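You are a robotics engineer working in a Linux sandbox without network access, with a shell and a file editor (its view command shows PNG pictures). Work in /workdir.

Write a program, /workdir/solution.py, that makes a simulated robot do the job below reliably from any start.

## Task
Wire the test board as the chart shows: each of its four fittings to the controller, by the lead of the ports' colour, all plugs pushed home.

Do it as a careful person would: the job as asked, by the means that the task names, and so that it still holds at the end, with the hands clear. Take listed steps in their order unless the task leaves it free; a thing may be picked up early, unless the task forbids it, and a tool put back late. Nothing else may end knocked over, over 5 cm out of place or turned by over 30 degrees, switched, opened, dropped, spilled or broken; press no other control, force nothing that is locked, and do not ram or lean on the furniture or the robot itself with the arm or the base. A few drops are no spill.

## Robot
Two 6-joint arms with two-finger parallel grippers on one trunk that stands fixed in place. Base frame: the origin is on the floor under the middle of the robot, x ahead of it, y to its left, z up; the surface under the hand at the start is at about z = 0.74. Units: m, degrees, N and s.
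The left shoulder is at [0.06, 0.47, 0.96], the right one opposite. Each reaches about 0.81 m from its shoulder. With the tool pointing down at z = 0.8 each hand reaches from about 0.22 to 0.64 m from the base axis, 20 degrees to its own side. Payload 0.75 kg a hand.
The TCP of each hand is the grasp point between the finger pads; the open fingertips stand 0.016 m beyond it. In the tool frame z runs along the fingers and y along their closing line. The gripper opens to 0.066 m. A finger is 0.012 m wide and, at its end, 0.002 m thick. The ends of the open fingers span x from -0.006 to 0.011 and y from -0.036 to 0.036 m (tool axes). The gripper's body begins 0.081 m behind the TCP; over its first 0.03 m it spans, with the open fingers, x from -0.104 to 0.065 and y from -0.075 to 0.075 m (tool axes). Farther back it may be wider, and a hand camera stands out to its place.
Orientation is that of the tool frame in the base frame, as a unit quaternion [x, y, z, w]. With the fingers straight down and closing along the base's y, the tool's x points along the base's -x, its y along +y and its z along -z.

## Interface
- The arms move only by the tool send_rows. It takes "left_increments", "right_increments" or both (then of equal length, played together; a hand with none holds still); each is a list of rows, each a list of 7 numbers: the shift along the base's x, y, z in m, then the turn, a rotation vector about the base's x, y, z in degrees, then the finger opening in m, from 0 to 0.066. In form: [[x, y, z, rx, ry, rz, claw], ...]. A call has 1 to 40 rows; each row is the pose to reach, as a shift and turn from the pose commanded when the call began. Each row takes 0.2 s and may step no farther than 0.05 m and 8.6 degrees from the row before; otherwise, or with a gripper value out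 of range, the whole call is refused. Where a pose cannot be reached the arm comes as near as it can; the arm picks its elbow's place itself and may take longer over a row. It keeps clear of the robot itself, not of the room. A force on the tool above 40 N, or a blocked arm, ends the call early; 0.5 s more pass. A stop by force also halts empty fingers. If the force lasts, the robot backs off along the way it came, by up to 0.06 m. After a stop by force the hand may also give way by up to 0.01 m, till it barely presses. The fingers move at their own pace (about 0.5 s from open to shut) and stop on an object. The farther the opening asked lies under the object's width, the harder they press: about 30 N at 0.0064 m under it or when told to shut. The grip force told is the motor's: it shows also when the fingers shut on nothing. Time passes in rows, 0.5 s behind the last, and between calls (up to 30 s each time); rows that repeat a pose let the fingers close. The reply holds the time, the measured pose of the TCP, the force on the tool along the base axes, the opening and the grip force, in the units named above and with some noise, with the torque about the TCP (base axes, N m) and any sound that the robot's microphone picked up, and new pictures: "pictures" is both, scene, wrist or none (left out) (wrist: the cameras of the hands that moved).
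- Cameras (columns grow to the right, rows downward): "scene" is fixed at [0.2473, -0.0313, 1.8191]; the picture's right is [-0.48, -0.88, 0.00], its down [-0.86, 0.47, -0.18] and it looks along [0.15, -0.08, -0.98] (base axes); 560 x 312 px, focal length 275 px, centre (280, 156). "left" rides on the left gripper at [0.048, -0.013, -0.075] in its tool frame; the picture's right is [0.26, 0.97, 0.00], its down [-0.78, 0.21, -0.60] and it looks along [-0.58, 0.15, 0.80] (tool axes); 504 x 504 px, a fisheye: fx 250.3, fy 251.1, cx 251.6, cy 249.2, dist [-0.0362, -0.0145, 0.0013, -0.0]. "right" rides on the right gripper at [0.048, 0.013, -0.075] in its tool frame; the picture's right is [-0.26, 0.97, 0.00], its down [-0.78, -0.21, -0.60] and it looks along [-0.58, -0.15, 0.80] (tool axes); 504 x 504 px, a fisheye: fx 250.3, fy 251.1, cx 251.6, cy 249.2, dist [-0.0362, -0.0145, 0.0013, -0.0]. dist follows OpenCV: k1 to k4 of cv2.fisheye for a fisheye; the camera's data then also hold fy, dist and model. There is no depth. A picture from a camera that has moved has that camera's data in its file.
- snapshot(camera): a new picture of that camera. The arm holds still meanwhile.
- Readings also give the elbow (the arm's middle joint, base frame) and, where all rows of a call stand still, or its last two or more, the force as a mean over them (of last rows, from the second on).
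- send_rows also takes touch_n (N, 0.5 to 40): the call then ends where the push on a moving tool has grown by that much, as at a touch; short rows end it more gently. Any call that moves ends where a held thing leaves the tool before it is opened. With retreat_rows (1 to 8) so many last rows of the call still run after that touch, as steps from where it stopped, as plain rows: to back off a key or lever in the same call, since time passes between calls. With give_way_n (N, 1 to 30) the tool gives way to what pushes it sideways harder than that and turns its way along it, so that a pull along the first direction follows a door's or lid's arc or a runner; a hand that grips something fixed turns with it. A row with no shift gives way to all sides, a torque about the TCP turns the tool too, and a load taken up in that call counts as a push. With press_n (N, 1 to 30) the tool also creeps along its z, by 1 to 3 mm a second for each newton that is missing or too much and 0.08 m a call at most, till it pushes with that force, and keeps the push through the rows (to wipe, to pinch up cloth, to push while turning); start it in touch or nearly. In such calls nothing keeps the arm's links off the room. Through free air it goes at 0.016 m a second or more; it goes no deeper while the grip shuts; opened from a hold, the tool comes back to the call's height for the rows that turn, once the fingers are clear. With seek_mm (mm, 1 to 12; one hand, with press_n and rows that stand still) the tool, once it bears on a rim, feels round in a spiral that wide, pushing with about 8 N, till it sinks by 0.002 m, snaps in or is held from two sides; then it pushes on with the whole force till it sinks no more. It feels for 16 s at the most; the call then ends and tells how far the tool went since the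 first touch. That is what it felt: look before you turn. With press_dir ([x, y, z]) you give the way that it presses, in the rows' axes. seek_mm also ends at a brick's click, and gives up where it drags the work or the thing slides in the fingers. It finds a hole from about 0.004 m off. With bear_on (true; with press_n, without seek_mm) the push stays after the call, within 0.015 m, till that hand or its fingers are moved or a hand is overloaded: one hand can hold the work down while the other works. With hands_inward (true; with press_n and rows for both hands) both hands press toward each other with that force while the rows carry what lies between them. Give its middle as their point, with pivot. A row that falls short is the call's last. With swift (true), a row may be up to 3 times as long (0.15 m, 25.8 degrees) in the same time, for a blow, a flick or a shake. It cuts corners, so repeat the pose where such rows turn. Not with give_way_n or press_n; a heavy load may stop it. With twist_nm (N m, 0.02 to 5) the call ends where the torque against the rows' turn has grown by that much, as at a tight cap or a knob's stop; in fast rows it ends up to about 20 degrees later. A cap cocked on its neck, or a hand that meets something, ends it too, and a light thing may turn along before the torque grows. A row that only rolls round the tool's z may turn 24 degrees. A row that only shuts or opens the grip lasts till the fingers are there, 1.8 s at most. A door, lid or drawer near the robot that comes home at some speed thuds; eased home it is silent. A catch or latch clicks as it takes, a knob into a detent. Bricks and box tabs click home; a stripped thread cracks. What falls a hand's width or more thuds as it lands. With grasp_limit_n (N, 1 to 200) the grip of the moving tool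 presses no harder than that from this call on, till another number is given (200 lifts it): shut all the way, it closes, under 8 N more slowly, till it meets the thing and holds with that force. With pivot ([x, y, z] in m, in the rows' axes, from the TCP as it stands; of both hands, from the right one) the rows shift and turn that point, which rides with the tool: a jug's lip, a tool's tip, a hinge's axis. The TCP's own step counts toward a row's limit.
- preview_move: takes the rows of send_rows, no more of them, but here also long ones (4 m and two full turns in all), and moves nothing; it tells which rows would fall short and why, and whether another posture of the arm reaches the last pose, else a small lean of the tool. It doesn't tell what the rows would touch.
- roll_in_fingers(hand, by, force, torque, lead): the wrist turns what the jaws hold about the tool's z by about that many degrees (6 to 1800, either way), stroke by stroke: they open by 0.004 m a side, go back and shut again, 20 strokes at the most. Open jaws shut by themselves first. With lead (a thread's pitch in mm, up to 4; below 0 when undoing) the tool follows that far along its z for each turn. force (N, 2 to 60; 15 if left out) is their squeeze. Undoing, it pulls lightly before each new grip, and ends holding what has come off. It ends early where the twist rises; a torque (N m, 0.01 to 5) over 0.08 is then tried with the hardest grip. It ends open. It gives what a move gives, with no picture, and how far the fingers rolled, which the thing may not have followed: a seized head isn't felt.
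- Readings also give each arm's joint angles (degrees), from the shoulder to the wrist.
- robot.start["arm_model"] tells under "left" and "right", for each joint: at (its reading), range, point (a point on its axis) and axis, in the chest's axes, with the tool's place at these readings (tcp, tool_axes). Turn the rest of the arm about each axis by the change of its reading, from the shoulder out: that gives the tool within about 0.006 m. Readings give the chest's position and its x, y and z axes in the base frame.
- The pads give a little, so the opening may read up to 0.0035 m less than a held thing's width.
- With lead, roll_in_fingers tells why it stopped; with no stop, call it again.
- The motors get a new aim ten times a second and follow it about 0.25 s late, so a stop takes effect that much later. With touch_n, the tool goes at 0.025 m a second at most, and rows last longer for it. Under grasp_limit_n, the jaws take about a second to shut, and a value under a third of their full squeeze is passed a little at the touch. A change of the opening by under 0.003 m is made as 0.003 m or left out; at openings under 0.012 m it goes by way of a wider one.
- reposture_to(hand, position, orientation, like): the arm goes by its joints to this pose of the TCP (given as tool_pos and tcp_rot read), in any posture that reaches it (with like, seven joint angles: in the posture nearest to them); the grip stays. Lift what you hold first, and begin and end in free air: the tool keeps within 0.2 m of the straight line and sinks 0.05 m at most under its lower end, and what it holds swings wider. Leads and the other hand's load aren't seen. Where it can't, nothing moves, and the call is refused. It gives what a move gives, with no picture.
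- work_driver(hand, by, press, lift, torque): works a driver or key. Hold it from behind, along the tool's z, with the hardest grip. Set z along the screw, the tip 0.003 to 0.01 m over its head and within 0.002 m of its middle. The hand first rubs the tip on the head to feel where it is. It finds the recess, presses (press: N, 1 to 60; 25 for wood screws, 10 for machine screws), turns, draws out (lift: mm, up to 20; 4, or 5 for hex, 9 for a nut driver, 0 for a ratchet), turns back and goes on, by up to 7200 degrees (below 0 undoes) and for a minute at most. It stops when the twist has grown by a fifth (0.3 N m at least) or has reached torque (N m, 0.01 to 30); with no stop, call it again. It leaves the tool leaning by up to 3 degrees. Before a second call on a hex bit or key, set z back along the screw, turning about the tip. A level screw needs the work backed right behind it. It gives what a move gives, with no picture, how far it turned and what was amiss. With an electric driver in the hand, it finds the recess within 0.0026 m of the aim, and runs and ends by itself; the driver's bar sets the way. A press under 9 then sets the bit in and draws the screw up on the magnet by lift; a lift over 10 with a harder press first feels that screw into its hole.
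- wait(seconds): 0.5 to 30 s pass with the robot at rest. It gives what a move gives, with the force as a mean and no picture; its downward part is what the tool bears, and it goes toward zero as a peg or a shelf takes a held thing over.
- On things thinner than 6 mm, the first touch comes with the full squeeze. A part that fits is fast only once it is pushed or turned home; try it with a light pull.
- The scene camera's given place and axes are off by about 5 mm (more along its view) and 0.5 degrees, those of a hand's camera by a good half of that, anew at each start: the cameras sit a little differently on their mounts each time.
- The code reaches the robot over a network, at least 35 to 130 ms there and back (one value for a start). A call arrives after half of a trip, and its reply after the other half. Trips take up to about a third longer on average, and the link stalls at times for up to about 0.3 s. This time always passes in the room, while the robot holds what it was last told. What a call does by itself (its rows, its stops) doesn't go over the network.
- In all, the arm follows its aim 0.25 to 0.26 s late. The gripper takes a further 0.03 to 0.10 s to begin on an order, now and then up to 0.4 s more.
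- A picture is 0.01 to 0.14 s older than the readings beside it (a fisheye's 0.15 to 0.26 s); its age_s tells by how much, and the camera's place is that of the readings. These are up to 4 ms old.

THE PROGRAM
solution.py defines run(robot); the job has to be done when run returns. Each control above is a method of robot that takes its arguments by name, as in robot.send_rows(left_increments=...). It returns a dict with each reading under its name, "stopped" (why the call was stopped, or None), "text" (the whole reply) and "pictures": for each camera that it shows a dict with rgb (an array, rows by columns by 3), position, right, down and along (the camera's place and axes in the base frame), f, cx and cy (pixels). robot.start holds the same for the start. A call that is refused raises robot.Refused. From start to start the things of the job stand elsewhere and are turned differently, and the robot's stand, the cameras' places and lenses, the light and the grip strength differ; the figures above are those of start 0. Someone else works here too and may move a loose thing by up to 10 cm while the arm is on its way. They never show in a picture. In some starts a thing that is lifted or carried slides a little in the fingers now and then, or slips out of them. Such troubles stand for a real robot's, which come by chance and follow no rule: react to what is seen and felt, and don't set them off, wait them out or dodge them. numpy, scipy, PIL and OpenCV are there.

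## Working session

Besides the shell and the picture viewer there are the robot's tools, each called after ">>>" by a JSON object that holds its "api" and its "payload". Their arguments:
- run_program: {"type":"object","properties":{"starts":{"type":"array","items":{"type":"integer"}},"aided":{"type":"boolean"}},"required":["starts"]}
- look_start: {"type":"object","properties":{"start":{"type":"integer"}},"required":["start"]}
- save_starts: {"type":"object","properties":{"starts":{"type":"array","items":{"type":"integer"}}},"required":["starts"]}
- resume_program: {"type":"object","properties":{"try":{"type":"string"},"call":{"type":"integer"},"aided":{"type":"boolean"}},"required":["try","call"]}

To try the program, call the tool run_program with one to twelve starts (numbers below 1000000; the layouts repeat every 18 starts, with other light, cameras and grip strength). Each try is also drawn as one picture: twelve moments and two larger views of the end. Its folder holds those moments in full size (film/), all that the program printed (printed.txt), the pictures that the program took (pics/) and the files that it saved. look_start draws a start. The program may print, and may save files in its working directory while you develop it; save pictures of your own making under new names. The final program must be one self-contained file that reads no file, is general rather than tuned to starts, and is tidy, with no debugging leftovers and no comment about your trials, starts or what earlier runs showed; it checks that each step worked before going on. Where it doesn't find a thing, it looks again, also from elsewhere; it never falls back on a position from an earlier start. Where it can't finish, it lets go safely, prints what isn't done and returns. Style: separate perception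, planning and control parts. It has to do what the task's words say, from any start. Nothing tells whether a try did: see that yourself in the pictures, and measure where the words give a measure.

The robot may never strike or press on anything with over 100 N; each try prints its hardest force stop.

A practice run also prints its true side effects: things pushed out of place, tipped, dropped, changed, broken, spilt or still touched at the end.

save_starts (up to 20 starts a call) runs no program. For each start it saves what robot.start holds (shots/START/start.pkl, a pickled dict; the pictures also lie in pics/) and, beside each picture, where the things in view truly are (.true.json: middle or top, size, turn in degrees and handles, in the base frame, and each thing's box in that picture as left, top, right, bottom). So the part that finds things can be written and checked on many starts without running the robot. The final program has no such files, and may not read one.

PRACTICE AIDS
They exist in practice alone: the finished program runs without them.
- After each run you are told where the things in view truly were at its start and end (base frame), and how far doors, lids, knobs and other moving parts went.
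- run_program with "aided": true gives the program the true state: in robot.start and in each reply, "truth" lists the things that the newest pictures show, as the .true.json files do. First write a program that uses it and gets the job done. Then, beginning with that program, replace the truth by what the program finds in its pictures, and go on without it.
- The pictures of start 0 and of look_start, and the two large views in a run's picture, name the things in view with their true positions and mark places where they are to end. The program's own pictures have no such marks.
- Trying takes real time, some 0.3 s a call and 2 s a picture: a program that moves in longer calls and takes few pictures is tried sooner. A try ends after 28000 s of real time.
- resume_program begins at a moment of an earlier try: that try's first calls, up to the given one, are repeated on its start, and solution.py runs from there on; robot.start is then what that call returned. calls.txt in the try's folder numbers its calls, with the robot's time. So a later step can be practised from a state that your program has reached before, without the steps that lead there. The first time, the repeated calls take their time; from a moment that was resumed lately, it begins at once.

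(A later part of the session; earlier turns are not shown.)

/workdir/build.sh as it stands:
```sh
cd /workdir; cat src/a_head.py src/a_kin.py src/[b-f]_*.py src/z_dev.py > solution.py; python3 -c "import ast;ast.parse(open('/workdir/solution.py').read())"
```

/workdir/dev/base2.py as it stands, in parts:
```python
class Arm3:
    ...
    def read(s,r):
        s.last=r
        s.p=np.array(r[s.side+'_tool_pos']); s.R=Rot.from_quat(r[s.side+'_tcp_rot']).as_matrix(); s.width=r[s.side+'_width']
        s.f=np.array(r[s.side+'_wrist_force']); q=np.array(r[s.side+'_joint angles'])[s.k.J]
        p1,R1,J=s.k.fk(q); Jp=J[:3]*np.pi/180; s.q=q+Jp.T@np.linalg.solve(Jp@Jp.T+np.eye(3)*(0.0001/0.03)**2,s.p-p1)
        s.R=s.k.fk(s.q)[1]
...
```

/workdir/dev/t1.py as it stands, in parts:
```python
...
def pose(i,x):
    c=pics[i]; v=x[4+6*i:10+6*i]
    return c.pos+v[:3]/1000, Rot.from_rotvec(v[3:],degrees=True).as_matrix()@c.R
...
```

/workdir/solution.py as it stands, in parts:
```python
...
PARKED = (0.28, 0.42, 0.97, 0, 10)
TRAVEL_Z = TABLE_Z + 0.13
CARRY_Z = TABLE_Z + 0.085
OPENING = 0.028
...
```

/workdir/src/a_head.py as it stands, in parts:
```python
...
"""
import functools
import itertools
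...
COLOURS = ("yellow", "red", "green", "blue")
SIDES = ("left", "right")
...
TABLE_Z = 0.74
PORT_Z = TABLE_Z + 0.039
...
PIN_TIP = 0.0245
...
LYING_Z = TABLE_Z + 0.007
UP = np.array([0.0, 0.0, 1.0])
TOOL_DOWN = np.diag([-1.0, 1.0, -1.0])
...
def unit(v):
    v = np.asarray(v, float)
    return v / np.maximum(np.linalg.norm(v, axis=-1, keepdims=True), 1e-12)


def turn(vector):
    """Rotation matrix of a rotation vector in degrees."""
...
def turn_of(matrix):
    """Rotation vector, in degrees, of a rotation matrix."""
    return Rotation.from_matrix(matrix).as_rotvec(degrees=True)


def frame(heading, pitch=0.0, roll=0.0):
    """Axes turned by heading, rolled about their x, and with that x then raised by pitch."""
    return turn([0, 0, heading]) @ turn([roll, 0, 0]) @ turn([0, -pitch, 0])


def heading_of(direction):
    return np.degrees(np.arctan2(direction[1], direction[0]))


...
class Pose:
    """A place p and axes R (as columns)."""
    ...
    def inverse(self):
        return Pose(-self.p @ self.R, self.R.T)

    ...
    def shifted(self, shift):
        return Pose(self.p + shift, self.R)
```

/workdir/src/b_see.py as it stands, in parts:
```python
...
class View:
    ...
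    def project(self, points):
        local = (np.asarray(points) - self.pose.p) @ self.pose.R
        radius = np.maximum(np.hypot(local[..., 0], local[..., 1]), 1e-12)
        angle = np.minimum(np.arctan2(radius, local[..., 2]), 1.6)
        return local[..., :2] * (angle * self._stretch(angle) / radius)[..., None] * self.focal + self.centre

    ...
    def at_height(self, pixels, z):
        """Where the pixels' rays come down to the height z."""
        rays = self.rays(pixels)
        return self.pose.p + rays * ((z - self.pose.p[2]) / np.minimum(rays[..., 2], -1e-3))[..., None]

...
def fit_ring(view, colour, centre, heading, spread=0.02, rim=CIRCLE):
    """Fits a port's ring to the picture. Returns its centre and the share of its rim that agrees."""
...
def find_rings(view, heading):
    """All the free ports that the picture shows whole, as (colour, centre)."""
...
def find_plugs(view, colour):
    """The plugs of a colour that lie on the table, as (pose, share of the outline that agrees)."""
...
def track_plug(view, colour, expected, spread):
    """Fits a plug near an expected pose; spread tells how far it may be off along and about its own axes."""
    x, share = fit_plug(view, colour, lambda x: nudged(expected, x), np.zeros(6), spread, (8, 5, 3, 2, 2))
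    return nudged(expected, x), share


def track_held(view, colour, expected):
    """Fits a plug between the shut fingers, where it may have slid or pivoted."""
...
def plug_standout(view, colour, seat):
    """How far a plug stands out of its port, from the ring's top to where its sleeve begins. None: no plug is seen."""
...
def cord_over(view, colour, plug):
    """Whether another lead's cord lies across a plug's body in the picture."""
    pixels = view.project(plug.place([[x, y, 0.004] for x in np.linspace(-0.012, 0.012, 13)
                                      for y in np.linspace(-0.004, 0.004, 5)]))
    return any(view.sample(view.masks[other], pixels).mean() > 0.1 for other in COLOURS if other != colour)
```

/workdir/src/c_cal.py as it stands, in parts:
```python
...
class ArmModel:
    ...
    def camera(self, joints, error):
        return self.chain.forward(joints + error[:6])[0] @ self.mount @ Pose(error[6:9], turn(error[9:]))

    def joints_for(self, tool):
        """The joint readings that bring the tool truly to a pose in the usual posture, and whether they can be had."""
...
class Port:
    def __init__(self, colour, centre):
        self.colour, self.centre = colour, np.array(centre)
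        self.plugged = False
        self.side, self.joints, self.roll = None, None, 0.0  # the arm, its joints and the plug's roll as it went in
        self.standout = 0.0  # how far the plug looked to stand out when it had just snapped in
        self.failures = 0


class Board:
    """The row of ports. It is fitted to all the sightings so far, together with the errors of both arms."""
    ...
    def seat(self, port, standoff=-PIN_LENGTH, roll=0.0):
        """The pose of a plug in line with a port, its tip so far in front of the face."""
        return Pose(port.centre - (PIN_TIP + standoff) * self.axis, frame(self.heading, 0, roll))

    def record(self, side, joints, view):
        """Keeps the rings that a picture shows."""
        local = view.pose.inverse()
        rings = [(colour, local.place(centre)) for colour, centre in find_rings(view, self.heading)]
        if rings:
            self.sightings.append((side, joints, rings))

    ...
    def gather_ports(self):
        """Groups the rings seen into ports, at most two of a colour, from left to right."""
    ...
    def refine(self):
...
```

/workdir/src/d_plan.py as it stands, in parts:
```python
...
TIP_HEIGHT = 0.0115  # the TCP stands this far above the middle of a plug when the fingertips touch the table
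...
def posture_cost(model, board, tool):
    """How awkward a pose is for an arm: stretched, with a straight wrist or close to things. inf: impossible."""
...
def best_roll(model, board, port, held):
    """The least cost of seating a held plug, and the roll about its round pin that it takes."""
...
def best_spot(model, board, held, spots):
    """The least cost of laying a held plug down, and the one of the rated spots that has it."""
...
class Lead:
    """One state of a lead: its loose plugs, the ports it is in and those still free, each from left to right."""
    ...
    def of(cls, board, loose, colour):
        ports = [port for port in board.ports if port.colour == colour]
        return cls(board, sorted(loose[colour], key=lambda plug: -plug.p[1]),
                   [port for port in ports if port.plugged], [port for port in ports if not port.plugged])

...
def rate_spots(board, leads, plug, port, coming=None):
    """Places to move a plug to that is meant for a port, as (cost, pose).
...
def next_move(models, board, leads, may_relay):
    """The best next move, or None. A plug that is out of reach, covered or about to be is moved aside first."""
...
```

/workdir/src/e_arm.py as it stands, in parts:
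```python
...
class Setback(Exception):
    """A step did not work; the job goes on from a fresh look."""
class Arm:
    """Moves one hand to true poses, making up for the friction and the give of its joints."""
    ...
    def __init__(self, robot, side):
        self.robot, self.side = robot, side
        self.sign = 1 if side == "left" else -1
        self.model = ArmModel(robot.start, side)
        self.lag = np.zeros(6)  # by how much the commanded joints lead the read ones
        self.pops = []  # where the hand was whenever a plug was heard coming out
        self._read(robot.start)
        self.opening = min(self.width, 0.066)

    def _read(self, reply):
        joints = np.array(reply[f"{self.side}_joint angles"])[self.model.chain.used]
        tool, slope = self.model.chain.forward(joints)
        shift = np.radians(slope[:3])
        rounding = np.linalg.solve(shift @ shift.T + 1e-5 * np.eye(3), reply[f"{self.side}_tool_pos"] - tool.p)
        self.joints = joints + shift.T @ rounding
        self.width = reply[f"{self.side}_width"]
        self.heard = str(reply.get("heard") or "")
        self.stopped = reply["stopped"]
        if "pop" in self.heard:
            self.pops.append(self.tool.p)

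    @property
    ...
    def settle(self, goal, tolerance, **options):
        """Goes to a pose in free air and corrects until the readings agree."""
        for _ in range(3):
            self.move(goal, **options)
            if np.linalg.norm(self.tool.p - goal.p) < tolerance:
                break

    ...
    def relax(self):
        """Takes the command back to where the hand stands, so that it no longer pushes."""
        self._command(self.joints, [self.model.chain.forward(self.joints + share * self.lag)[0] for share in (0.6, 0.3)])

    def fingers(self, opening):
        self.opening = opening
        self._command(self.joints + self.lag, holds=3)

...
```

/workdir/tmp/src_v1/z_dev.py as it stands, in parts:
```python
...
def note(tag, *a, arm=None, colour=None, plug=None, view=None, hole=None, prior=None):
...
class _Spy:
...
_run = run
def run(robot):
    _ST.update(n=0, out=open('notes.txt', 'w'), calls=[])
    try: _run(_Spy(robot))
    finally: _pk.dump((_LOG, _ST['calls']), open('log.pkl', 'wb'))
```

```bash
cd /workdir; python3 -c "
import json;d=json.load(open('shots/0/pics/000_scene.true.json'));print([ (t['name'],t['centre']) for t in d['things'] if 'plug' not in t['name']]); print([k for k in d])"
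cp src/f_job.py tmp/f_job_016.py
cat >> src/d_plan.py <<'EOF'


# ---------------------------------------------------------------- planning: where to look from

TRAVEL_Z = TABLE_Z + 0.13
VIEW_Z = TABLE_Z + 0.12


def within_reach(model, tool):
    """The pose, drawn toward the shoulder if the arm would otherwise be stretched."""
    inward = unit((model.chain.points[1] - tool.p) * [1, 1, 0])
    for shift in np.arange(0, 0.1, 0.01):
        joints, reached = model.joints_for(tool.shifted(shift * inward))
        if reached and joints[2] > 20:
            return tool.shifted(shift * inward)
    return tool


def viewpoint(model, board, place):
    """The cost and the pose from which an arm best looks down at a place."""
    poses = []
    for gap, pitch in itertools.product((0.075, 0.095, 0.115), range(10, 41, 5)):
        tool = Pose([*(place - gap * board.axis)[:2], VIEW_Z], frame(board.heading, pitch) @ TOOL_DOWN)
        poses.append((min(posture_cost(model, board, tool), 1000) + (pitch / 15) ** 2 + 100 * gap, tool))
    return min(poses, key=lambda rated: rated[0])
EOF
cat > src/f_job.py <<'EOF'


# ---------------------------------------------------------------- the job

# Where a hand looks from: x, y (toward its own side), z, heading (toward its own side), pitch.
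SURVEY = [(0.36, 0.36, 0.92, 0, 15), (0.38, 0.24, 0.87, 20, 18), (0.36, 0.15, 0.93, -20, 14),
          (0.38, 0.06, 0.87, 15, 25), (0.35, -0.03, 0.90, -10, 25)]
CLOSER_SURVEY = [(0.40, y, 0.86, 0, 18) for y in (0.33, 0.24, 0.15, 0.06)] + [(0.39, -0.02, 0.86, -5, 30)]
SEARCH = ([(0.38, y, 0.87, 0, 15) for y in (0.36, 0.2, 0.04)] + [(0.29, y, 0.88, 0, 0) for y in (0.04, 0.2, 0.36)]
          + [(0.33, 0.48, 0.9, 20, 10), (0.40, 0.28, 0.86, -25, 18), (0.39, 0.12, 0.86, 25, 20)])
PARKED = (0.28, 0.42, 0.97, 0, 10)
CARRY_Z = TABLE_Z + 0.085
OPENING = 0.028
PLUG_WIDTHS, CORD_WIDTHS = (0.0115, 0.015), (0.0015, 0.008)  # what the shut fingers read
AIMS = [(0, 0), (0, 0.002), (0, -0.002)]  # where to try a hole, beside and above its seen middle
LOOSENED = 0.0015  # a plug that has come out by this much is pushed in again
MOST_RELAYS = 3
MOST_STEPS = 45


class Job:
    def __init__(self, robot):
        self.arms = {side: Arm(robot, side) for side in SIDES}
        self.models = {side: arm.model for side, arm in self.arms.items()}
        self.board = Board(self.models)
        self.loose = {colour: [] for colour in COLOURS}  # the map of the plugs on the table
        self.hints = []  # (colour, place) where a plug that is not on the map was last known to be
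        self.relays = dict.fromkeys(COLOURS, 0)
        self.parked = set()

    # ------------------------------------------------------------ getting about

    @staticmethod
    def station(arm, x, y, z, heading, pitch):
        return Pose([x, arm.sign * y, z], frame(arm.sign * heading, pitch) @ TOOL_DOWN)

    @staticmethod
    def rise(arm):
        """Draws the empty fingers out of whatever they stand in, and goes up to where they meet nothing."""
        if arm.tool.p[2] < PORT_Z + 0.025:
            arm.move(arm.tool.shifted(-0.03 * arm.tool.R[:, 2]), step=0.01, touching=True)
        if arm.tool.p[2] < VIEW_Z - 0.015:
            arm.move(within_reach(arm.model, Pose([*arm.tool.p[:2], VIEW_Z], arm.tool.R)), step=0.02)

    def park(self, arm):
        if arm.side not in self.parked:
            self.rise(arm)
            arm.move(self.station(arm, *PARKED))
            self.parked.add(arm.side)

    def use(self, side):
        """The arm of that side, raised, with the other one out of its way."""
        for arm in self.arms.values():
            if arm.side != side:
                self.park(arm)
        self.parked.discard(side)
        self.rise(self.arms[side])
        return self.arms[side]

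    def look(self, arm):
        view = arm.look()
        self.board.record(arm.side, arm.joints, view)
        return view

    def look_at(self, side, place):
        """Looks down at a place from close by, and maps the plugs that are seen."""
        arm = self.use(side)
        arm.opening = OPENING
        arm.move(within_reach(arm.model, viewpoint(arm.model, self.board, place)[1]))
        view = self.look(arm)
        self.note_plugs(view)
        return view

    # ------------------------------------------------------------ finding things

    def leads(self):
        return [Lead.of(self.board, self.loose, colour) for colour in COLOURS]

    def missing(self, colour):
        """How many loose plugs of a colour are not on the map."""
        return sum(port.colour == colour and not port.plugged for port in self.board.ports) - len(self.loose[colour])

    def forget(self, colour):
        """Takes a lead's plugs off the map, as they may have shifted."""
        self.hints += [(colour, plug.p) for plug in self.loose[colour]]
        self.loose[colour] = []

    def note_plugs(self, view):
        """Takes the loose plugs that a picture shows into the map, each in place of the nearest known one."""
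        for colour, known in self.loose.items():
            found = [plug for plug, _ in find_plugs(view, colour)]
            for plug in sorted(found, key=lambda plug: -np.linalg.norm(plug.p - view.pose.p)):
                distance = np.linalg.norm(plug.p - view.pose.p)
                if distance > 0.33 or abs(plug.p[2] - LYING_Z) > 0.012 + 0.04 * distance:
                    continue
                plug = Pose(view.at_height(view.project(plug.p), LYING_Z), plug.R)
                if self.board.gap(plug.p) > 0.005:
                    known.sort(key=lambda other: -np.linalg.norm(other.p - plug.p))
                    if known and (self.missing(colour) <= 0 or np.linalg.norm(known[-1].p - plug.p) < 0.018):
                        known.pop()
                    if self.missing(colour) > 0:
                        known.append(plug)

    def survey(self):
        """Finds the eight ports, learns the arms' errors from them, and maps the plugs."""
        views = []
        for stations in (SURVEY, CLOSER_SURVEY):
            for side in SIDES:
                arm = self.use(side)
                for station in stations:
                    arm.move(self.station(arm, *station))
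                    views.append((arm.model, arm.joints, self.look(arm)))
            self.board.gather_ports()
            if len(self.board.ports) == 2 * len(COLOURS):
                break
        if not self.board.ports:
            raise Setback("no port is to be seen")
        self.board.refine()
        for model, joints, view in views:
            view.pose = model.camera(joints, model.error)
            self.note_plugs(view)

    def search(self):
        """Looks until a loose plug is known for every free port: first where one was last, then all over the table."""
        while self.hints:
            colour, place = self.hints.pop()
            if self.missing(colour):
                side = min(SIDES, key=lambda s: viewpoint(self.models[s], self.board, place)[0] + 5 * (s in self.parked))
                self.look_at(side, place)
                note("HINT", side, colour, self.missing(colour))
        for side, station in itertools.product(sorted(SIDES, key=lambda s: s in self.parked), SEARCH):
            if not any(self.missing(colour) for colour in COLOURS):
                return
            arm = self.use(side)
            arm.move(self.station(arm, *station))
            self.note_plugs(self.look(arm))
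            note("SEARCH", side, station, [self.missing(c) for c in COLOURS])

    def standout(self, port):
        """How far the plug in a port looks to stand out. If it is gone, the port is marked free and None returned."""
        for shift in (0.0, 0.025, -0.025):
            view = self.look_at(port.side, port.centre + frame(self.board.heading) @ [0, shift, 0])
            bare = any(colour == port.colour and np.linalg.norm(centre - port.centre) < 0.02
                       for colour, centre in find_rings(view, self.board.heading))
            standout = None if bare else plug_standout(view, port.colour, self.board.seat(port))
            note("check", port.colour, standout, port.standout, bare, view=view, prior=self.board.seat(port))
            if standout is not None:
                return standout
            if bare:
                break
        port.plugged = False
        self.forget(port.colour)
        self.hints.append((port.colour, port.centre - 0.03 * self.board.axis))
        return None

    # ------------------------------------------------------------ one plug

    def pick(self, arm, colour, plug, grip):
        """Takes a plug off the table and returns its pose in the tool's frame; None if it lies elsewhere by now."""
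        hover = within_reach(arm.model, grip.tool(plug).shifted(0.075 * UP - 0.015 * plug.R[:, 0]))
        arm.opening = OPENING
        arm.move(within_reach(arm.model, Pose([*hover.p[:2], VIEW_Z], hover.R)))
        arm.move(hover)
        self.loose[colour].remove(plug)
        self.note_plugs(self.look(arm))
        same = [p for p in self.loose[colour]
                if np.linalg.norm(p.p - plug.p) < 0.02 and p.R[:, 0] @ plug.R[:, 0] > np.cos(np.radians(15))]
        if not same:
            note("MOVED", colour)
            self.hints.append((colour, plug.p))
            return None
        self.loose[colour].remove(same[0])
        self.hints.append((colour, plug.p))
        arm.settle(grip.tool(same[0]).shifted(0.025 * UP), 0.0015, step=0.02)
        plug = self.measure_lying(arm, colour, same[0])
        arm.move(grip.tool(plug).shifted(-0.004 * UP), step=0.006, touching=True)
        lying = grip.held() if grip.back else arm.tool.inverse() @ self.measure_lying(arm, colour, plug)
        arm.fingers(0)
        least, most = CORD_WIDTHS if grip.back else PLUG_WIDTHS
        if not least < arm.width < most:
            raise Setback(f"the fingers shut to {arm.width:.4f} m, which is not the {colour} lead")
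        note("held", (lying.p * 1000).round(1), turn_of(grip.held().R.T @ lying.R).round(1), arm.width)
        back = max(0.01, 0.08 - self.board.gap(arm.tool.p))
        arm.move(Pose([*(arm.tool.p - back * self.board.axis)[:2], CARRY_Z], arm.tool.R), step=0.015)
        return Pose(lying.p * [1, 0, 1], grip.held().R @ turn([0, turn_of(grip.held().R.T @ lying.R)[1], 0]))

    @staticmethod
    def measure_lying(arm, colour, expected):
        view = arm.look()
        plug, share = track_plug(view, colour, expected, [0.003, 0.003, 0.003, 1, 1, 5])
        note("pick", share, arm=arm, colour=colour, plug=plug, view=view, prior=expected)
        if share < 0.5:
            raise Setback(f"the {colour} plug is no longer where it was")
        return plug

    @staticmethod
    def measure_held(arm, view, colour, held):
        if arm.width < 0.01:
            raise Setback(f"the {colour} plug slipped out of the fingers")
        plug, share = track_held(view, colour, arm.tool @ held)
        note("inhand", share, (held.inverse() @ arm.tool.inverse() @ plug).p.round(4) * 1000,
             turn_of(held.R.T @ arm.tool.R.T @ plug.R).round(1), arm=arm, colour=colour, plug=plug, view=view, prior=arm.tool @ held)
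        if share < 0.5:
            raise Setback(f"the {colour} plug does not sit in the fingers as it should")
        return arm.tool.inverse() @ plug

    def push_home(self, arm, hole, held, roll):
        """Feeds the pin into a hole and pushes ever harder while it sticks. Tells whether the plug snapped in."""
        axis = self.board.axis

        def offset():
            return (arm.tool @ held).place([PIN_TIP, 0, 0]) - hole.centre

        def lean(depth, force):
            goal = self.board.seat(hole, -depth, roll) @ held.inverse()
            arm.lean(goal.shifted(trim), hole.centre, axis, force)

        trim = np.zeros(3)
        arm.move(self.board.seat(hole, 0.012, roll) @ held.inverse(), step=0.008)
        for depth in (-0.009, -0.0065, -0.004, -0.002):
            lean(depth, 0)
            trim -= 0.6 * np.clip(offset() - depth * axis, -0.003, 0.003)
            note("near", (offset() * 1000).round(1))
        note("before", (offset() * 1000).round(1), arm=arm, colour=hole.colour, plug=arm.tool @ held)
        force, depth = 0, offset() @ axis
        for _ in range(20):
            lean(depth + 0.002, force)
            before, depth = depth, offset() @ axis
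            note("step", force, (offset() * 1000).round(1))
            if depth - before < 0.0012:
                force += 3
            if "snap" in arm.heard or arm.stopped or force > (24 if depth > 0.002 else 9) or depth > 0.016:
                break
        snapped = "snap" in arm.heard
        note("push", (offset() * 1000).round(1), arm.heard, force, arm.stopped, arm=arm, colour=hole.colour, plug=arm.tool @ held)
        arm.relax()
        return snapped or "snap" in arm.heard

    def insert(self, arm, port, held):
        """Carries the held plug to its port and pushes it home. Returns its pose in the hand if it did not go in."""
        board, colour = self.board, port.colour
        cost, roll = best_roll(arm.model, board, port, held)
        if cost < np.inf:
            arm.move((board.seat(port, 0.05, roll) @ held.inverse()).shifted(0.035 * UP), step=0.02)
            arm.settle(board.seat(port, 0.032, roll) @ held.inverse(), 0.002, step=0.008)
            for aim in AIMS:
                view = arm.look()
                held = self.measure_held(arm, view, colour, held)
                centre, share = fit_ring(view, colour, port.centre, board.heading, [0.0004, 0.003, 0.003])
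                note("ring", share, ((centre - port.centre) * 1000).round(1), hole=port.centre)
                hole = Port(colour, (centre if share > 0.4 else port.centre) + frame(board.heading) @ [0, *aim])
                if self.push_home(arm, hole, held, roll):
                    port.plugged, port.side, port.joints = True, arm.side, arm.joints
                    return None
                arm.move(board.seat(port, 0.032, roll) @ held.inverse(), step=0.005, touching=True)
        port.failures += 1
        return held

    def lay_down(self, arm, colour, held, spots):
        """Lays the held plug on the best free spot that the arm reaches, and lets go."""
        cost, spot = best_spot(arm.model, self.board, held, spots)
        if spot is None:
            raise Setback(f"there is no place to lay the {colour} plug down")
        note("LAY", spot.p, heading_of(spot.R[:, 0]), cost)
        tool = spot @ held.inverse()
        arm.move(Pose([*arm.tool.p[:2], CARRY_Z], arm.tool.R), step=0.015)
        arm.move(Pose([*tool.p[:2], CARRY_Z], tool.R), step=0.02)
        arm.move(tool.shifted(0.001 * UP), step=0.008, touching=True)
        arm.fingers(OPENING)
        self.hints.append((colour, spot.p))

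    def let_go(self, arm):
        """Opens the fingers; what they still hold is first lowered to the table, a little way back from the ports."""
        self.hints.append((self.carried, arm.tool.p))
        try:
            if arm.width > CORD_WIDTHS[0] and arm.tool.p[2] > PORT_Z - 0.01:
                tool = arm.tool.shifted(-max(0, 0.07 - self.board.gap(arm.tool.p)) * self.board.axis)
                arm.move(tool, step=0.008, touching=True)
                arm.move(Pose([*tool.p[:2], LYING_Z + TIP_HEIGHT + 0.004], tool.R), step=0.008, touching=True)
        finally:
            arm.fingers(OPENING)

    def carry_out(self, move):
        """Takes a plug and brings it to its port or, where that is not meant or does not work, to a free spot."""
        port, colour, spots = move.port, move.port.colour, move.spots
        self.carried = colour
        self.relays[colour] += bool(spots)
        leads = self.leads()
        arm = self.use(move.side)
        try:
            held = self.pick(arm, colour, move.plug, move.grip)
            if held is None:
                self.relays[colour] -= bool(spots)
                return
            self.forget(colour)
            if not move.grip.back:
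                view = arm.look()
                held = self.measure_held(arm, view, colour, held)
                if not spots and self.relays[colour] < MOST_RELAYS and cord_over(view, colour, arm.tool @ held):
                    note("CORD", colour)
                    self.relays[colour] += 1
                elif not spots:
                    held = self.insert(arm, port, held)
            if held:
                self.lay_down(arm, colour, held, spots or rate_spots(self.board, leads, move.plug, port))
            else:
                arm.fingers(OPENING)
                port.standout = min(self.standout(port) or 0.0, 0.0003)
        except Setback:
            port.failures += 1
            if arm.opening == 0:
                self.let_go(arm)
            raise

    def press_again(self, port, standout):
        """Takes a plug that has worked loose in its port as it was held before, and pushes it home again."""
        arm, axis = self.use(port.side), self.board.axis
        seated = arm.model.tool(port.joints)
        tool = seated.shifted(-standout * axis)
        arm.move(within_reach(arm.model, Pose([*(tool.p - 0.03 * axis)[:2], VIEW_Z], tool.R)))
        arm.settle(tool.shifted(-0.03 * tool.R[:, 2]), 0.001, step=0.015)
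        arm.settle(tool, 0.0015, step=0.005)
        try:
            arm.fingers(0)
            for force in range(3, 22, 3):
                if arm.width < PLUG_WIDTHS[0] or "snap" in arm.heard or arm.stopped:
                    break
                arm.lean(seated, port.centre, axis, force)
                note("again", force, ((arm.tool.p - seated.p) * 1000).round(1), arm.heard, arm.width)
            note("AGAIN", port.colour, standout, force, arm.heard)
            arm.relax()
        finally:
            arm.fingers(OPENING)

    # ------------------------------------------------------------ all of them

    def inspect(self):
        """Looks at every plug that was put in and presses on any that has come loose. Tells whether all were home."""
        home = True
        for port in sorted(self.board.ports, key=lambda port: port.side in self.parked):
            if port.plugged:
                standout = self.standout(port)
                if standout is None:
                    home = False
                elif standout > port.standout + LOOSENED:
                    home = False
                    self.press_again(port, standout - port.standout)
                    port.standout = min(self.standout(port) or 0.0, port.standout + 0.001)
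        return home

    def transfer(self):
        self.search()
        self.board.refine()
        move = next_move(self.models, self.board, self.leads(), lambda colour: self.relays[colour] < MOST_RELAYS)
        if move is None:
            for colour in COLOURS:
                self.forget(colour)
            raise Setback("no loose plug is within reach")
        note("PLAN", move.port.colour, move.plug.p.round(3), round(heading_of(move.plug.R[:, 0])), "to", move.port.centre.round(3),
             move.side, move.grip.pitch, move.grip.roll, move.grip.swing, round(move.cost, 1), move.grip.back, bool(move.spots))
        self.carry_out(move)

    def step(self):
        """Does what is next. Tells whether the job is done."""
        ports = self.board.ports
        if not ports:
            self.survey()
        elif all(port.plugged for port in ports) or any(arm.popped for arm in self.arms.values()):
            for arm in self.arms.values():
                arm.popped = False
            return self.inspect() and all(port.plugged for port in ports)
        else:
            self.transfer()
        return False

    def wire(self):
        done = False
        for _ in range(MOST_STEPS):
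            try:
                done = self.step()
            except Setback as setback:
                note("SETBACK", str(setback)[:80])
            if done:
                break
        for arm in self.arms.values():
            with contextlib.suppress(Setback):
                self.park(arm)
        if not done:
            print("not plugged:", [port.colour for port in self.board.ports if not port.plugged])


def run(robot):
    Job(robot).wire()
EOF
python3 - <<'EOF'
import re
p='/workdir/src/e_arm.py'; s=open(p).read()
s=s.replace("self.pops = []  # where the hand was whenever a plug was heard coming out","self.popped = False  # whether a plug was heard coming out")
s=s.replace("""        if "pop" in self.heard:
            self.pops.append(self.tool.p)
""","""        self.popped = self.popped or "pop" in self.heard
""")
open(p,'w').write(s)
p='/workdir/src/a_head.py'; s=open(p).read()
s=s.replace("import functools","import contextlib\nimport functools"); open(p,'w').write(s)
p='/workdir/src/d_plan.py'; s=open(p).read()
s=s.replace("TRAVEL_Z = TABLE_Z + 0.13\n",""); open(p,'w').write(s)
p='/workdir/src/c_cal.py'; s=open(p).read()
s=s.replace("self.side, self.joints, self.roll = None, None, 0.0  # the arm, its joints and the plug's roll as it went in","self.side, self.joints = None, None  # the arm that put the plug in, and its joints then")
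open(p,'w').write(s)
EOF
cat > dev/s.py <<'EOF'
import sys,glob,pickle,re,numpy as np
np.set_printoptions(precision=1,suppress=True,linewidth=200)
V=len(sys.argv)>2
for d in sorted(glob.glob(f'/workdir/runs/{sys.argv[1]}*'),key=lambda d:int(d.split('start')[1])):
    if V and sys.argv[2]!='all' and d.split('start')[1] not in sys.argv[2:]: continue
    try: LOG,C=pickle.load(open(d+'/log.pkl','rb'))
    except Exception: print(d,'no log'); continue
    out=[]
    for e in LOG:
        t,a=e['tag'],e['a']
        if t=='PLAN':
            s=('\n  %d %s%d,%d,%d>%d %s%d c%.0f'%(e['n'],a[0][0],a[1][0]*1000,a[1][1]*1000,a[2],a[4][1]*1000,a[5][0],a[6],a[9]) if V else '|%s'%a[0][0])+('T' if a[10] else '')+('~' if a[11] else '')
        elif t=='push': s='%s%d'%('+' if 'snap' in a[1] else 'X%s@%d '%(a[0],e['n']),a[2])
        elif t=='check':
            s='%s:%s'%(a[0][0],'BARE' if a[3] else 'none' if a[1] is None else '%.1f'%(a[1]*1000))
            if not V and a[1] is not None and a[1]<a[2]+0.0012: continue
        elif t=='SEARCH': s='S'
        elif t=='HINT': s='h' if not a[2] else 'h?'
        elif t=='LAY' and not V: continue
        elif t.isupper(): s='%s@%d(%s)'%(t,e['n'],' '.join(str(np.round(x,3).tolist() if isinstance(x,(np.ndarray,float)) else x) for x in a)[:60])
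        else: continue
        out.append(s)
    print(d.split('/')[-1],len(C),' '.join(out).replace('S S','SS').replace('S S','SS')[:3000 if V else 900],'##',re.sub(r'\n',' / ',open(d+'/printed.txt').read())[-80:])
EOF
sh build.sh
```

```text
[('red lead', [0.363, 0.045, 0.743]), ('yellow lead', [0.379, 0.177, 0.743]), ('blue lead', [0.349, -0.213, 0.743]), ('green lead', [0.324, -0.087, 0.743])]
['time_s', 'things']
```

>>> {"api": "run_program", "payload": {"starts": [0,2,4,7], "aided": true}}

```text
start 0: the program ran to its end; ended at 449 s after 331 calls; force stops 0; side effects: none; picture: runs/017_start0/film.png
truly, at the start (base frame, m): red lead middle [0.363, 0.045, 0.743]; red plug middle [0.473, 0.09, 0.747], turned -82.0 degrees; red plug middle [0.481, 0.03, 0.747], turned -82.0 degrees; yellow lead middle [0.379, 0.177, 0.743]; yellow plug middle [0.497, 0.188, 0.747], turned -99.0 degrees; yellow plug middle [0.488, 0.128, 0.747], turned -99.0 degrees; blue lead middle [0.349, -0.213, 0.743]; blue plug middle [0.451, -0.273, 0.747], turned -106.0 degrees; blue plug middle [0.468, -0.216, 0.747], turned -106.0 degrees; green lead middle [0.324, -0.087, 0.743]; green plug middle [0.417, -0.161, 0.747], turned -114.0 degrees; green plug middle [0.441, -0.107, 0.747], turned -114.0 degrees
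truly, at the end (base frame, m): red lead middle [0.442, 0.122, 0.763]; red plug middle [0.529, 0.26, 0.778], turned -91.0 degrees; red plug middle [0.529, -0.015, 0.779], turned -90.0 degrees; yellow lead middle [0.417, 0.094, 0.758]; yellow plug middle [0.529, 0.15, 0.778], turned -91.0 degrees; yellow plug middle [0.529, 0.035, 0.778], turned -91.0 degrees; blue lead middle [0.418, -0.174, 0.759]; blue plug middle [0.529, -0.23, 0.779], turned -90.0 degrees; blue plug middle [0.529, -0.115, 0.779], turned -90.0 degrees; green lead middle [0.442, -0.202, 0.764]; green plug middle [0.529, -0.34, 0.779], turned -90.0 degrees; green plug middle [0.529, -0.065, 0.779], turned -90.0 degrees; brown box lid flap middle [0.425, 0.533, 0.741], turned to 0.0 degrees (shut 90.0, open 0.0); brown box right lid wing middle [0.314, 0.631, 0.741], turned to 0.0 degrees (shut 90.0, open 0.0); brown box lid middle [0.425, 0.634, 0.741], turned to 0.0 degrees (shut 90.0, open 0.0); brown box right back ear middle [0.304, 0.741, 0.741], turned to 0.0 degrees (shut 90.0, open 0.0)
truly, parts that move: brown box lid flap turns from 90 (shut) to 0 (open) degrees: 0 at the start, 0 to 0 on the way, 0 at the end; brown box right lid wing turns from 90 (shut) to 0 (open) degrees: 0 at the start, 0 to 0 on the way, 0 at the end; brown box lid turns from 90 (shut) to 0 (open) degrees: 0 at the start, 0 to 0 on the way, 0 at the end; brown box left lid wing turns from 90 (shut) to 0 (open) degrees: 0 at the start, 0 to 0 on the way, 0 at the end; brown box right back ear turns from 90 (shut) to 0 (open) degrees: 0 at the start, 0 to 0 on the way, 0 at the end; brown box back wall turns from 90 (shut) to 0 (open) degrees: -0 at the start, -0 to -0 on the way, -0 at the end

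start 2: the program ran to its end; ended at 580 s after 414 calls; force stops 0; side effects: none; picture: runs/017_start2/film.png
truly, at the start (base frame, m): red lead middle [0.334, 0.115, 0.743]; red plug middle [0.449, 0.086, 0.747], turned -119.0 degrees; red plug middle [0.421, 0.033, 0.747], turned -119.0 degrees; yellow lead middle [0.389, 0.281, 0.743]; yellow plug middle [0.502, 0.243, 0.747], turned -123.0 degrees; yellow plug middle [0.469, 0.193, 0.747], turned -123.0 degrees; blue lead middle [0.395, -0.283, 0.743]; blue plug middle [0.511, -0.307, 0.747], turned -87.0 degrees; blue plug middle [0.508, -0.248, 0.747], turned -87.0 degrees; green lead middle [0.381, -0.07, 0.743]; green plug middle [0.499, -0.086, 0.747], turned -83.0 degrees; green plug middle [0.492, -0.027, 0.747], turned -83.0 degrees
truly, at the end (base frame, m): red lead middle [0.441, 0.121, 0.764]; red plug middle [0.528, 0.26, 0.779], turned -90.0 degrees; red plug middle [0.529, -0.015, 0.779], turned -90.0 degrees; yellow lead middle [0.418, 0.093, 0.759]; yellow plug middle [0.529, 0.15, 0.779], turned -90.0 degrees; yellow plug middle [0.529, 0.035, 0.778], turned -91.0 degrees; blue lead middle [0.43, -0.17, 0.758]; blue plug middle [0.529, -0.115, 0.778], turned -90.0 degrees; blue plug middle [0.529, -0.23, 0.779], turned -90.0 degrees; green lead middle [0.442, -0.203, 0.764]; green plug middle [0.529, -0.34, 0.779], turned -91.0 degrees; green plug middle [0.529, -0.065, 0.778], turned -90.0 degrees; brown box lid flap middle [0.425, 0.533, 0.741], turned to 0.0 degrees (shut 90.0, open 0.0); brown box right lid wing middle [0.314, 0.631, 0.741], turned to 0.0 degrees (shut 90.0, open 0.0); brown box lid middle [0.425, 0.634, 0.741], turned to 0.0 degrees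 (shut 90.0, open 0.0); brown box right back ear middle [0.304, 0.741, 0.741], turned to 0.0 degrees (shut 90.0, open 0.0)
truly, parts that move: brown box lid flap turns from 90 (shut) to 0 (open) degrees: 0 at the start, 0 to 0 on the way, 0 at the end; brown box right lid wing turns from 90 (shut) to 0 (open) degrees: 0 at the start, 0 to 0 on the way, 0 at the end; brown box lid turns from 90 (shut) to 0 (open) degrees: 0 at the start, 0 to 0 on the way, 0 at the end; brown box left lid wing turns from 90 (shut) to 0 (open) degrees: 0 at the start, 0 to 0 on the way, 0 at the end; brown box right back ear turns from 90 (shut) to 0 (open) degrees: 0 at the start, 0 to 0 on the way, 0 at the end

start 4: the program ran to its end; ended at 564 s after 395 calls; force stops 0; side effects: none; picture: runs/017_start4/film.png
truly, at the start (base frame, m): red lead middle [0.344, 0.084, 0.743]; red plug middle [0.433, 0.161, 0.747], turned -64.0 degrees; red plug middle [0.46, 0.107, 0.747], turned -64.0 degrees; yellow lead middle [0.283, 0.256, 0.743]; yellow plug middle [0.401, 0.273, 0.747], turned -96.0 degrees; yellow plug middle [0.394, 0.213, 0.747], turned -96.0 degrees; blue lead middle [0.319, -0.255, 0.743]; blue plug middle [0.431, -0.215, 0.747], turned -56.0 degrees; blue plug middle [0.397, -0.165, 0.747], turned -56.0 degrees; green lead middle [0.343, -0.062, 0.743]; green plug middle [0.454, -0.021, 0.747], turned -55.0 degrees; green plug middle [0.419, 0.028, 0.747], turned -55.0 degrees
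truly, at the end (base frame, m): red lead middle [0.391, 0.172, 0.764]; red plug middle [0.479, 0.31, 0.778], turned -90.0 degrees; red plug middle [0.479, 0.035, 0.779], turned -90.0 degrees; yellow lead middle [0.368, 0.143, 0.759]; yellow plug middle [0.479, 0.2, 0.779], turned -90.0 degrees; yellow plug middle [0.479, 0.085, 0.779], turned -90.0 degrees; blue lead middle [0.368, -0.123, 0.758]; blue plug middle [0.479, -0.18, 0.779], turned -90.0 degrees; blue plug middle [0.479, -0.065, 0.779], turned -90.0 degrees; green lead middle [0.392, -0.153, 0.767]; green plug middle [0.479, -0.29, 0.779], turned -90.0 degrees; green plug middle [0.479, -0.015, 0.78], turned -90.0 degrees; brown box lid flap middle [0.375, 0.583, 0.741], turned to 0.0 degrees (shut 90.0, open 0.0); brown box lid middle [0.375, 0.684, 0.741], turned to 0.0 degrees (shut 90.0, open 0.0); brown box left lid wing middle [0.486, 0.681, 0.741], turned to 0.0 degrees (shut 90.0, open 0.0)
truly, parts that move: brown box lid flap turns from 90 (shut) to 0 (open) degrees: 0 at the start, 0 to 0 on the way, 0 at the end; brown box lid turns from 90 (shut) to 0 (open) degrees: 0 at the start, 0 to 0 on the way, 0 at the end; brown box right lid wing turns from 90 (shut) to 0 (open) degrees: 0 at the start, 0 to 0 on the way, 0 at the end; brown box left lid wing turns from 90 (shut) to 0 (open) degrees: 0 at the start, 0 to 0 on the way, 0 at the end; brown box back wall turns from 90 (shut) to 0 (open) degrees: -0 at the start, -0 to -0 on the way, -0 at the end

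start 7: the program ran to its end; ended at 440 s after 330 calls; force stops 0; side effects: none; picture: runs/017_start7/film.png
truly, at the start (base frame, m): red lead middle [0.289, 0.185, 0.743]; red plug middle [0.406, 0.204, 0.747], turned -95.0 degrees; red plug middle [0.4, 0.144, 0.747], turned -95.0 degrees; yellow lead middle [0.32, 0.422, 0.743]; yellow plug middle [0.438, 0.41, 0.747], turned -111.0 degrees; yellow plug middle [0.417, 0.354, 0.747], turned -111.0 degrees; blue lead middle [0.302, -0.129, 0.743]; blue plug middle [0.399, -0.198, 0.747], turned -111.0 degrees; blue plug middle [0.421, -0.142, 0.747], turned -111.0 degrees; green lead middle [0.302, 0.028, 0.743]; green plug middle [0.409, -0.023, 0.747], turned -101.0 degrees; green plug middle [0.421, 0.036, 0.747], turned -101.0 degrees; wiring chart middle [0.72, 0.17, 0.873], turned -94.0 degrees
truly, at the end (base frame, m): red lead middle [0.391, 0.272, 0.764]; red plug middle [0.479, 0.41, 0.779], turned -90.0 degrees; red plug middle [0.479, 0.135, 0.779], turned -90.0 degrees; yellow lead middle [0.368, 0.244, 0.759]; yellow plug middle [0.479, 0.3, 0.779], turned -90.0 degrees; yellow plug middle [0.479, 0.185, 0.778], turned -90.0 degrees; blue lead middle [0.368, -0.022, 0.759]; blue plug middle [0.479, -0.08, 0.779], turned -90.0 degrees; blue plug middle [0.479, 0.035, 0.779], turned -90.0 degrees; green lead middle [0.392, -0.051, 0.764]; green plug middle [0.479, -0.19, 0.779], turned -90.0 degrees; green plug middle [0.479, 0.085, 0.778], turned -90.0 degrees; brown box lid flap middle [0.375, 0.683, 0.741], turned to 0.0 degrees (shut 90.0, open 0.0); brown box lid middle [0.375, 0.785, 0.741], turned to 0.0 degrees (shut 90.0, open 0.0)
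truly, parts that move: brown box lid flap turns from 90 (shut) to 0 (open) degrees: 0 at the start, 0 to 0 on the way, 0 at the end; brown box right lid wing turns from 90 (shut) to 0 (open) degrees: 0 at the start, 0 to 0 on the way, 0 at the end; brown box lid turns from 90 (shut) to 0 (open) degrees: 0 at the start, 0 to 0 on the way, 0 at the end; brown box left lid wing turns from 90 (shut) to 0 (open) degrees: 0 at the start, 0 to 0 on the way, 0 at the end
```

```bash
cd /workdir; python3 dev/s.py 017; cat runs/017_start0/printed.txt | tail -5
```

```text
017_start0 331 |r +15 |g +12 |y +18 y:1.2 |y +15 |g~ h |b +15 |b +12 |r +12 |g +12 ## 
017_start2 414 |b~ h? h |g +15 |r +15 |g~ h |r~ h |y +12 |y +12 |g~ h |g~ h |b +15 |b +12 |r +12 |g +12 ## 
017_start4 395 |g~ h? h |r +15 |y +15 |y X[ 1.4 -0.8 -0.2]@140 12 +15 |g +15 h |g~ h |g~ h |b +12 |b +15 |r +12 |g +21 ## 
017_start7 330 |r~ h |r +15 |y +12 |y +15 |g +15 |b +15 |b +15 |r +15 |g +15 ## 
```

View /workdir/runs/017_start2/film.png

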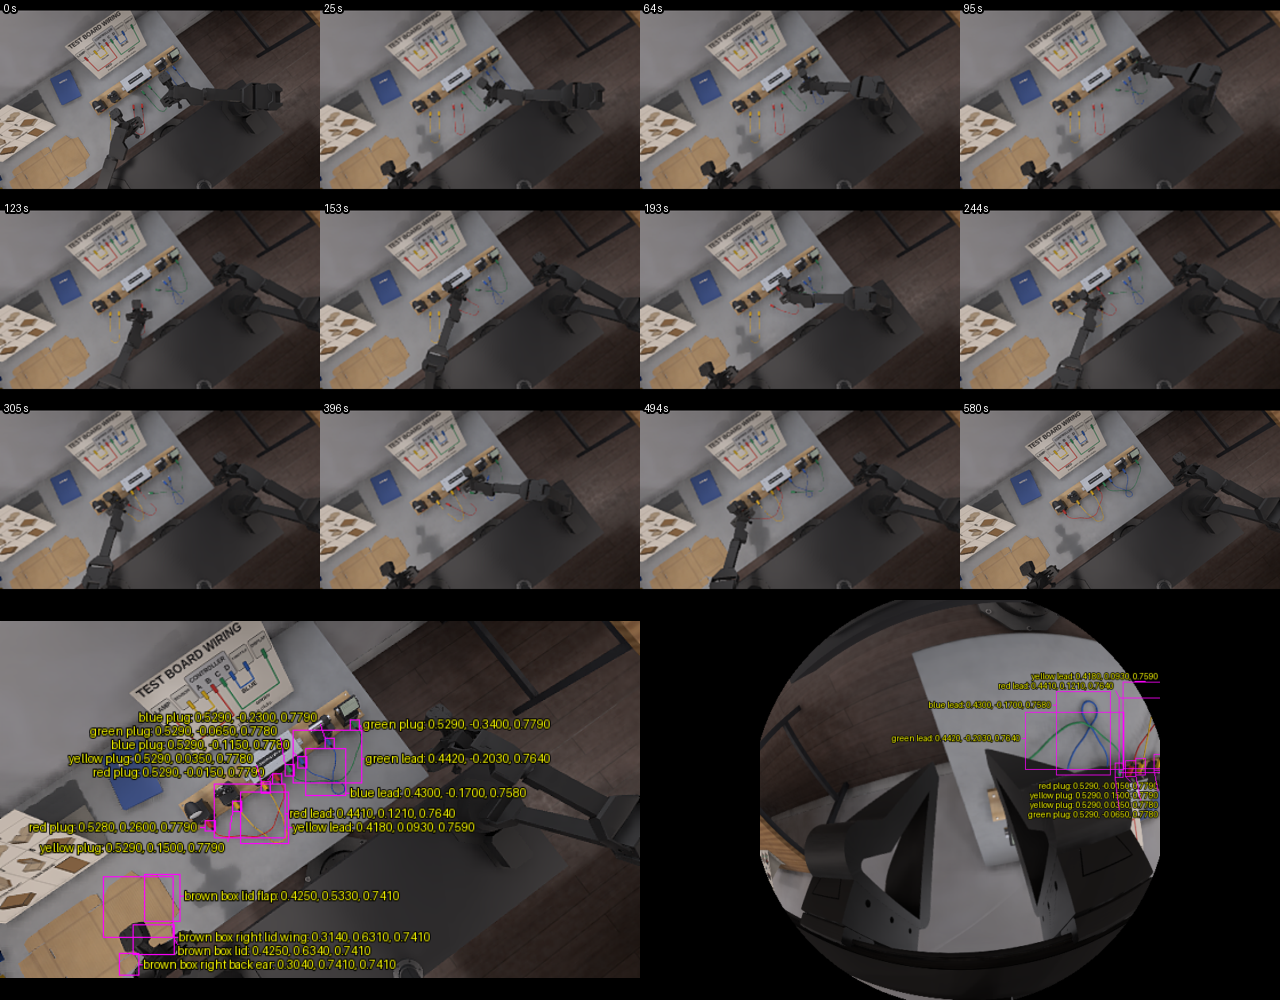

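```bash
cd /workdir; python3 - <<'EOF'
p='/workdir/src/z_dev.py'; s=open(p).read()
s=s.replace("""    try: _run(_Spy(robot))
""","""    try:
        _run(_Spy(robot))
        T = [t for t in robot.snapshot(camera='scene').get('truth') or [] if t['name'].endswith('plug')]
        if T:
            m = np.median([t['centre'] for t in T], axis=0)
            note('END', len(T), ' '.join('%s%d,%d' % (t['name'][0], round((t['centre'][0] - m[0]) * 1000), round((t['centre'][2] - 0.779) * 1000)) for t in T if abs(t['centre'][0] - m[0]) > 0.0006 or abs(t['centre'][2] - 0.779) > 0.0016))
""")
open(p,'w').write(s)
EOF
sh build.sh
```

```text
(no output)
```

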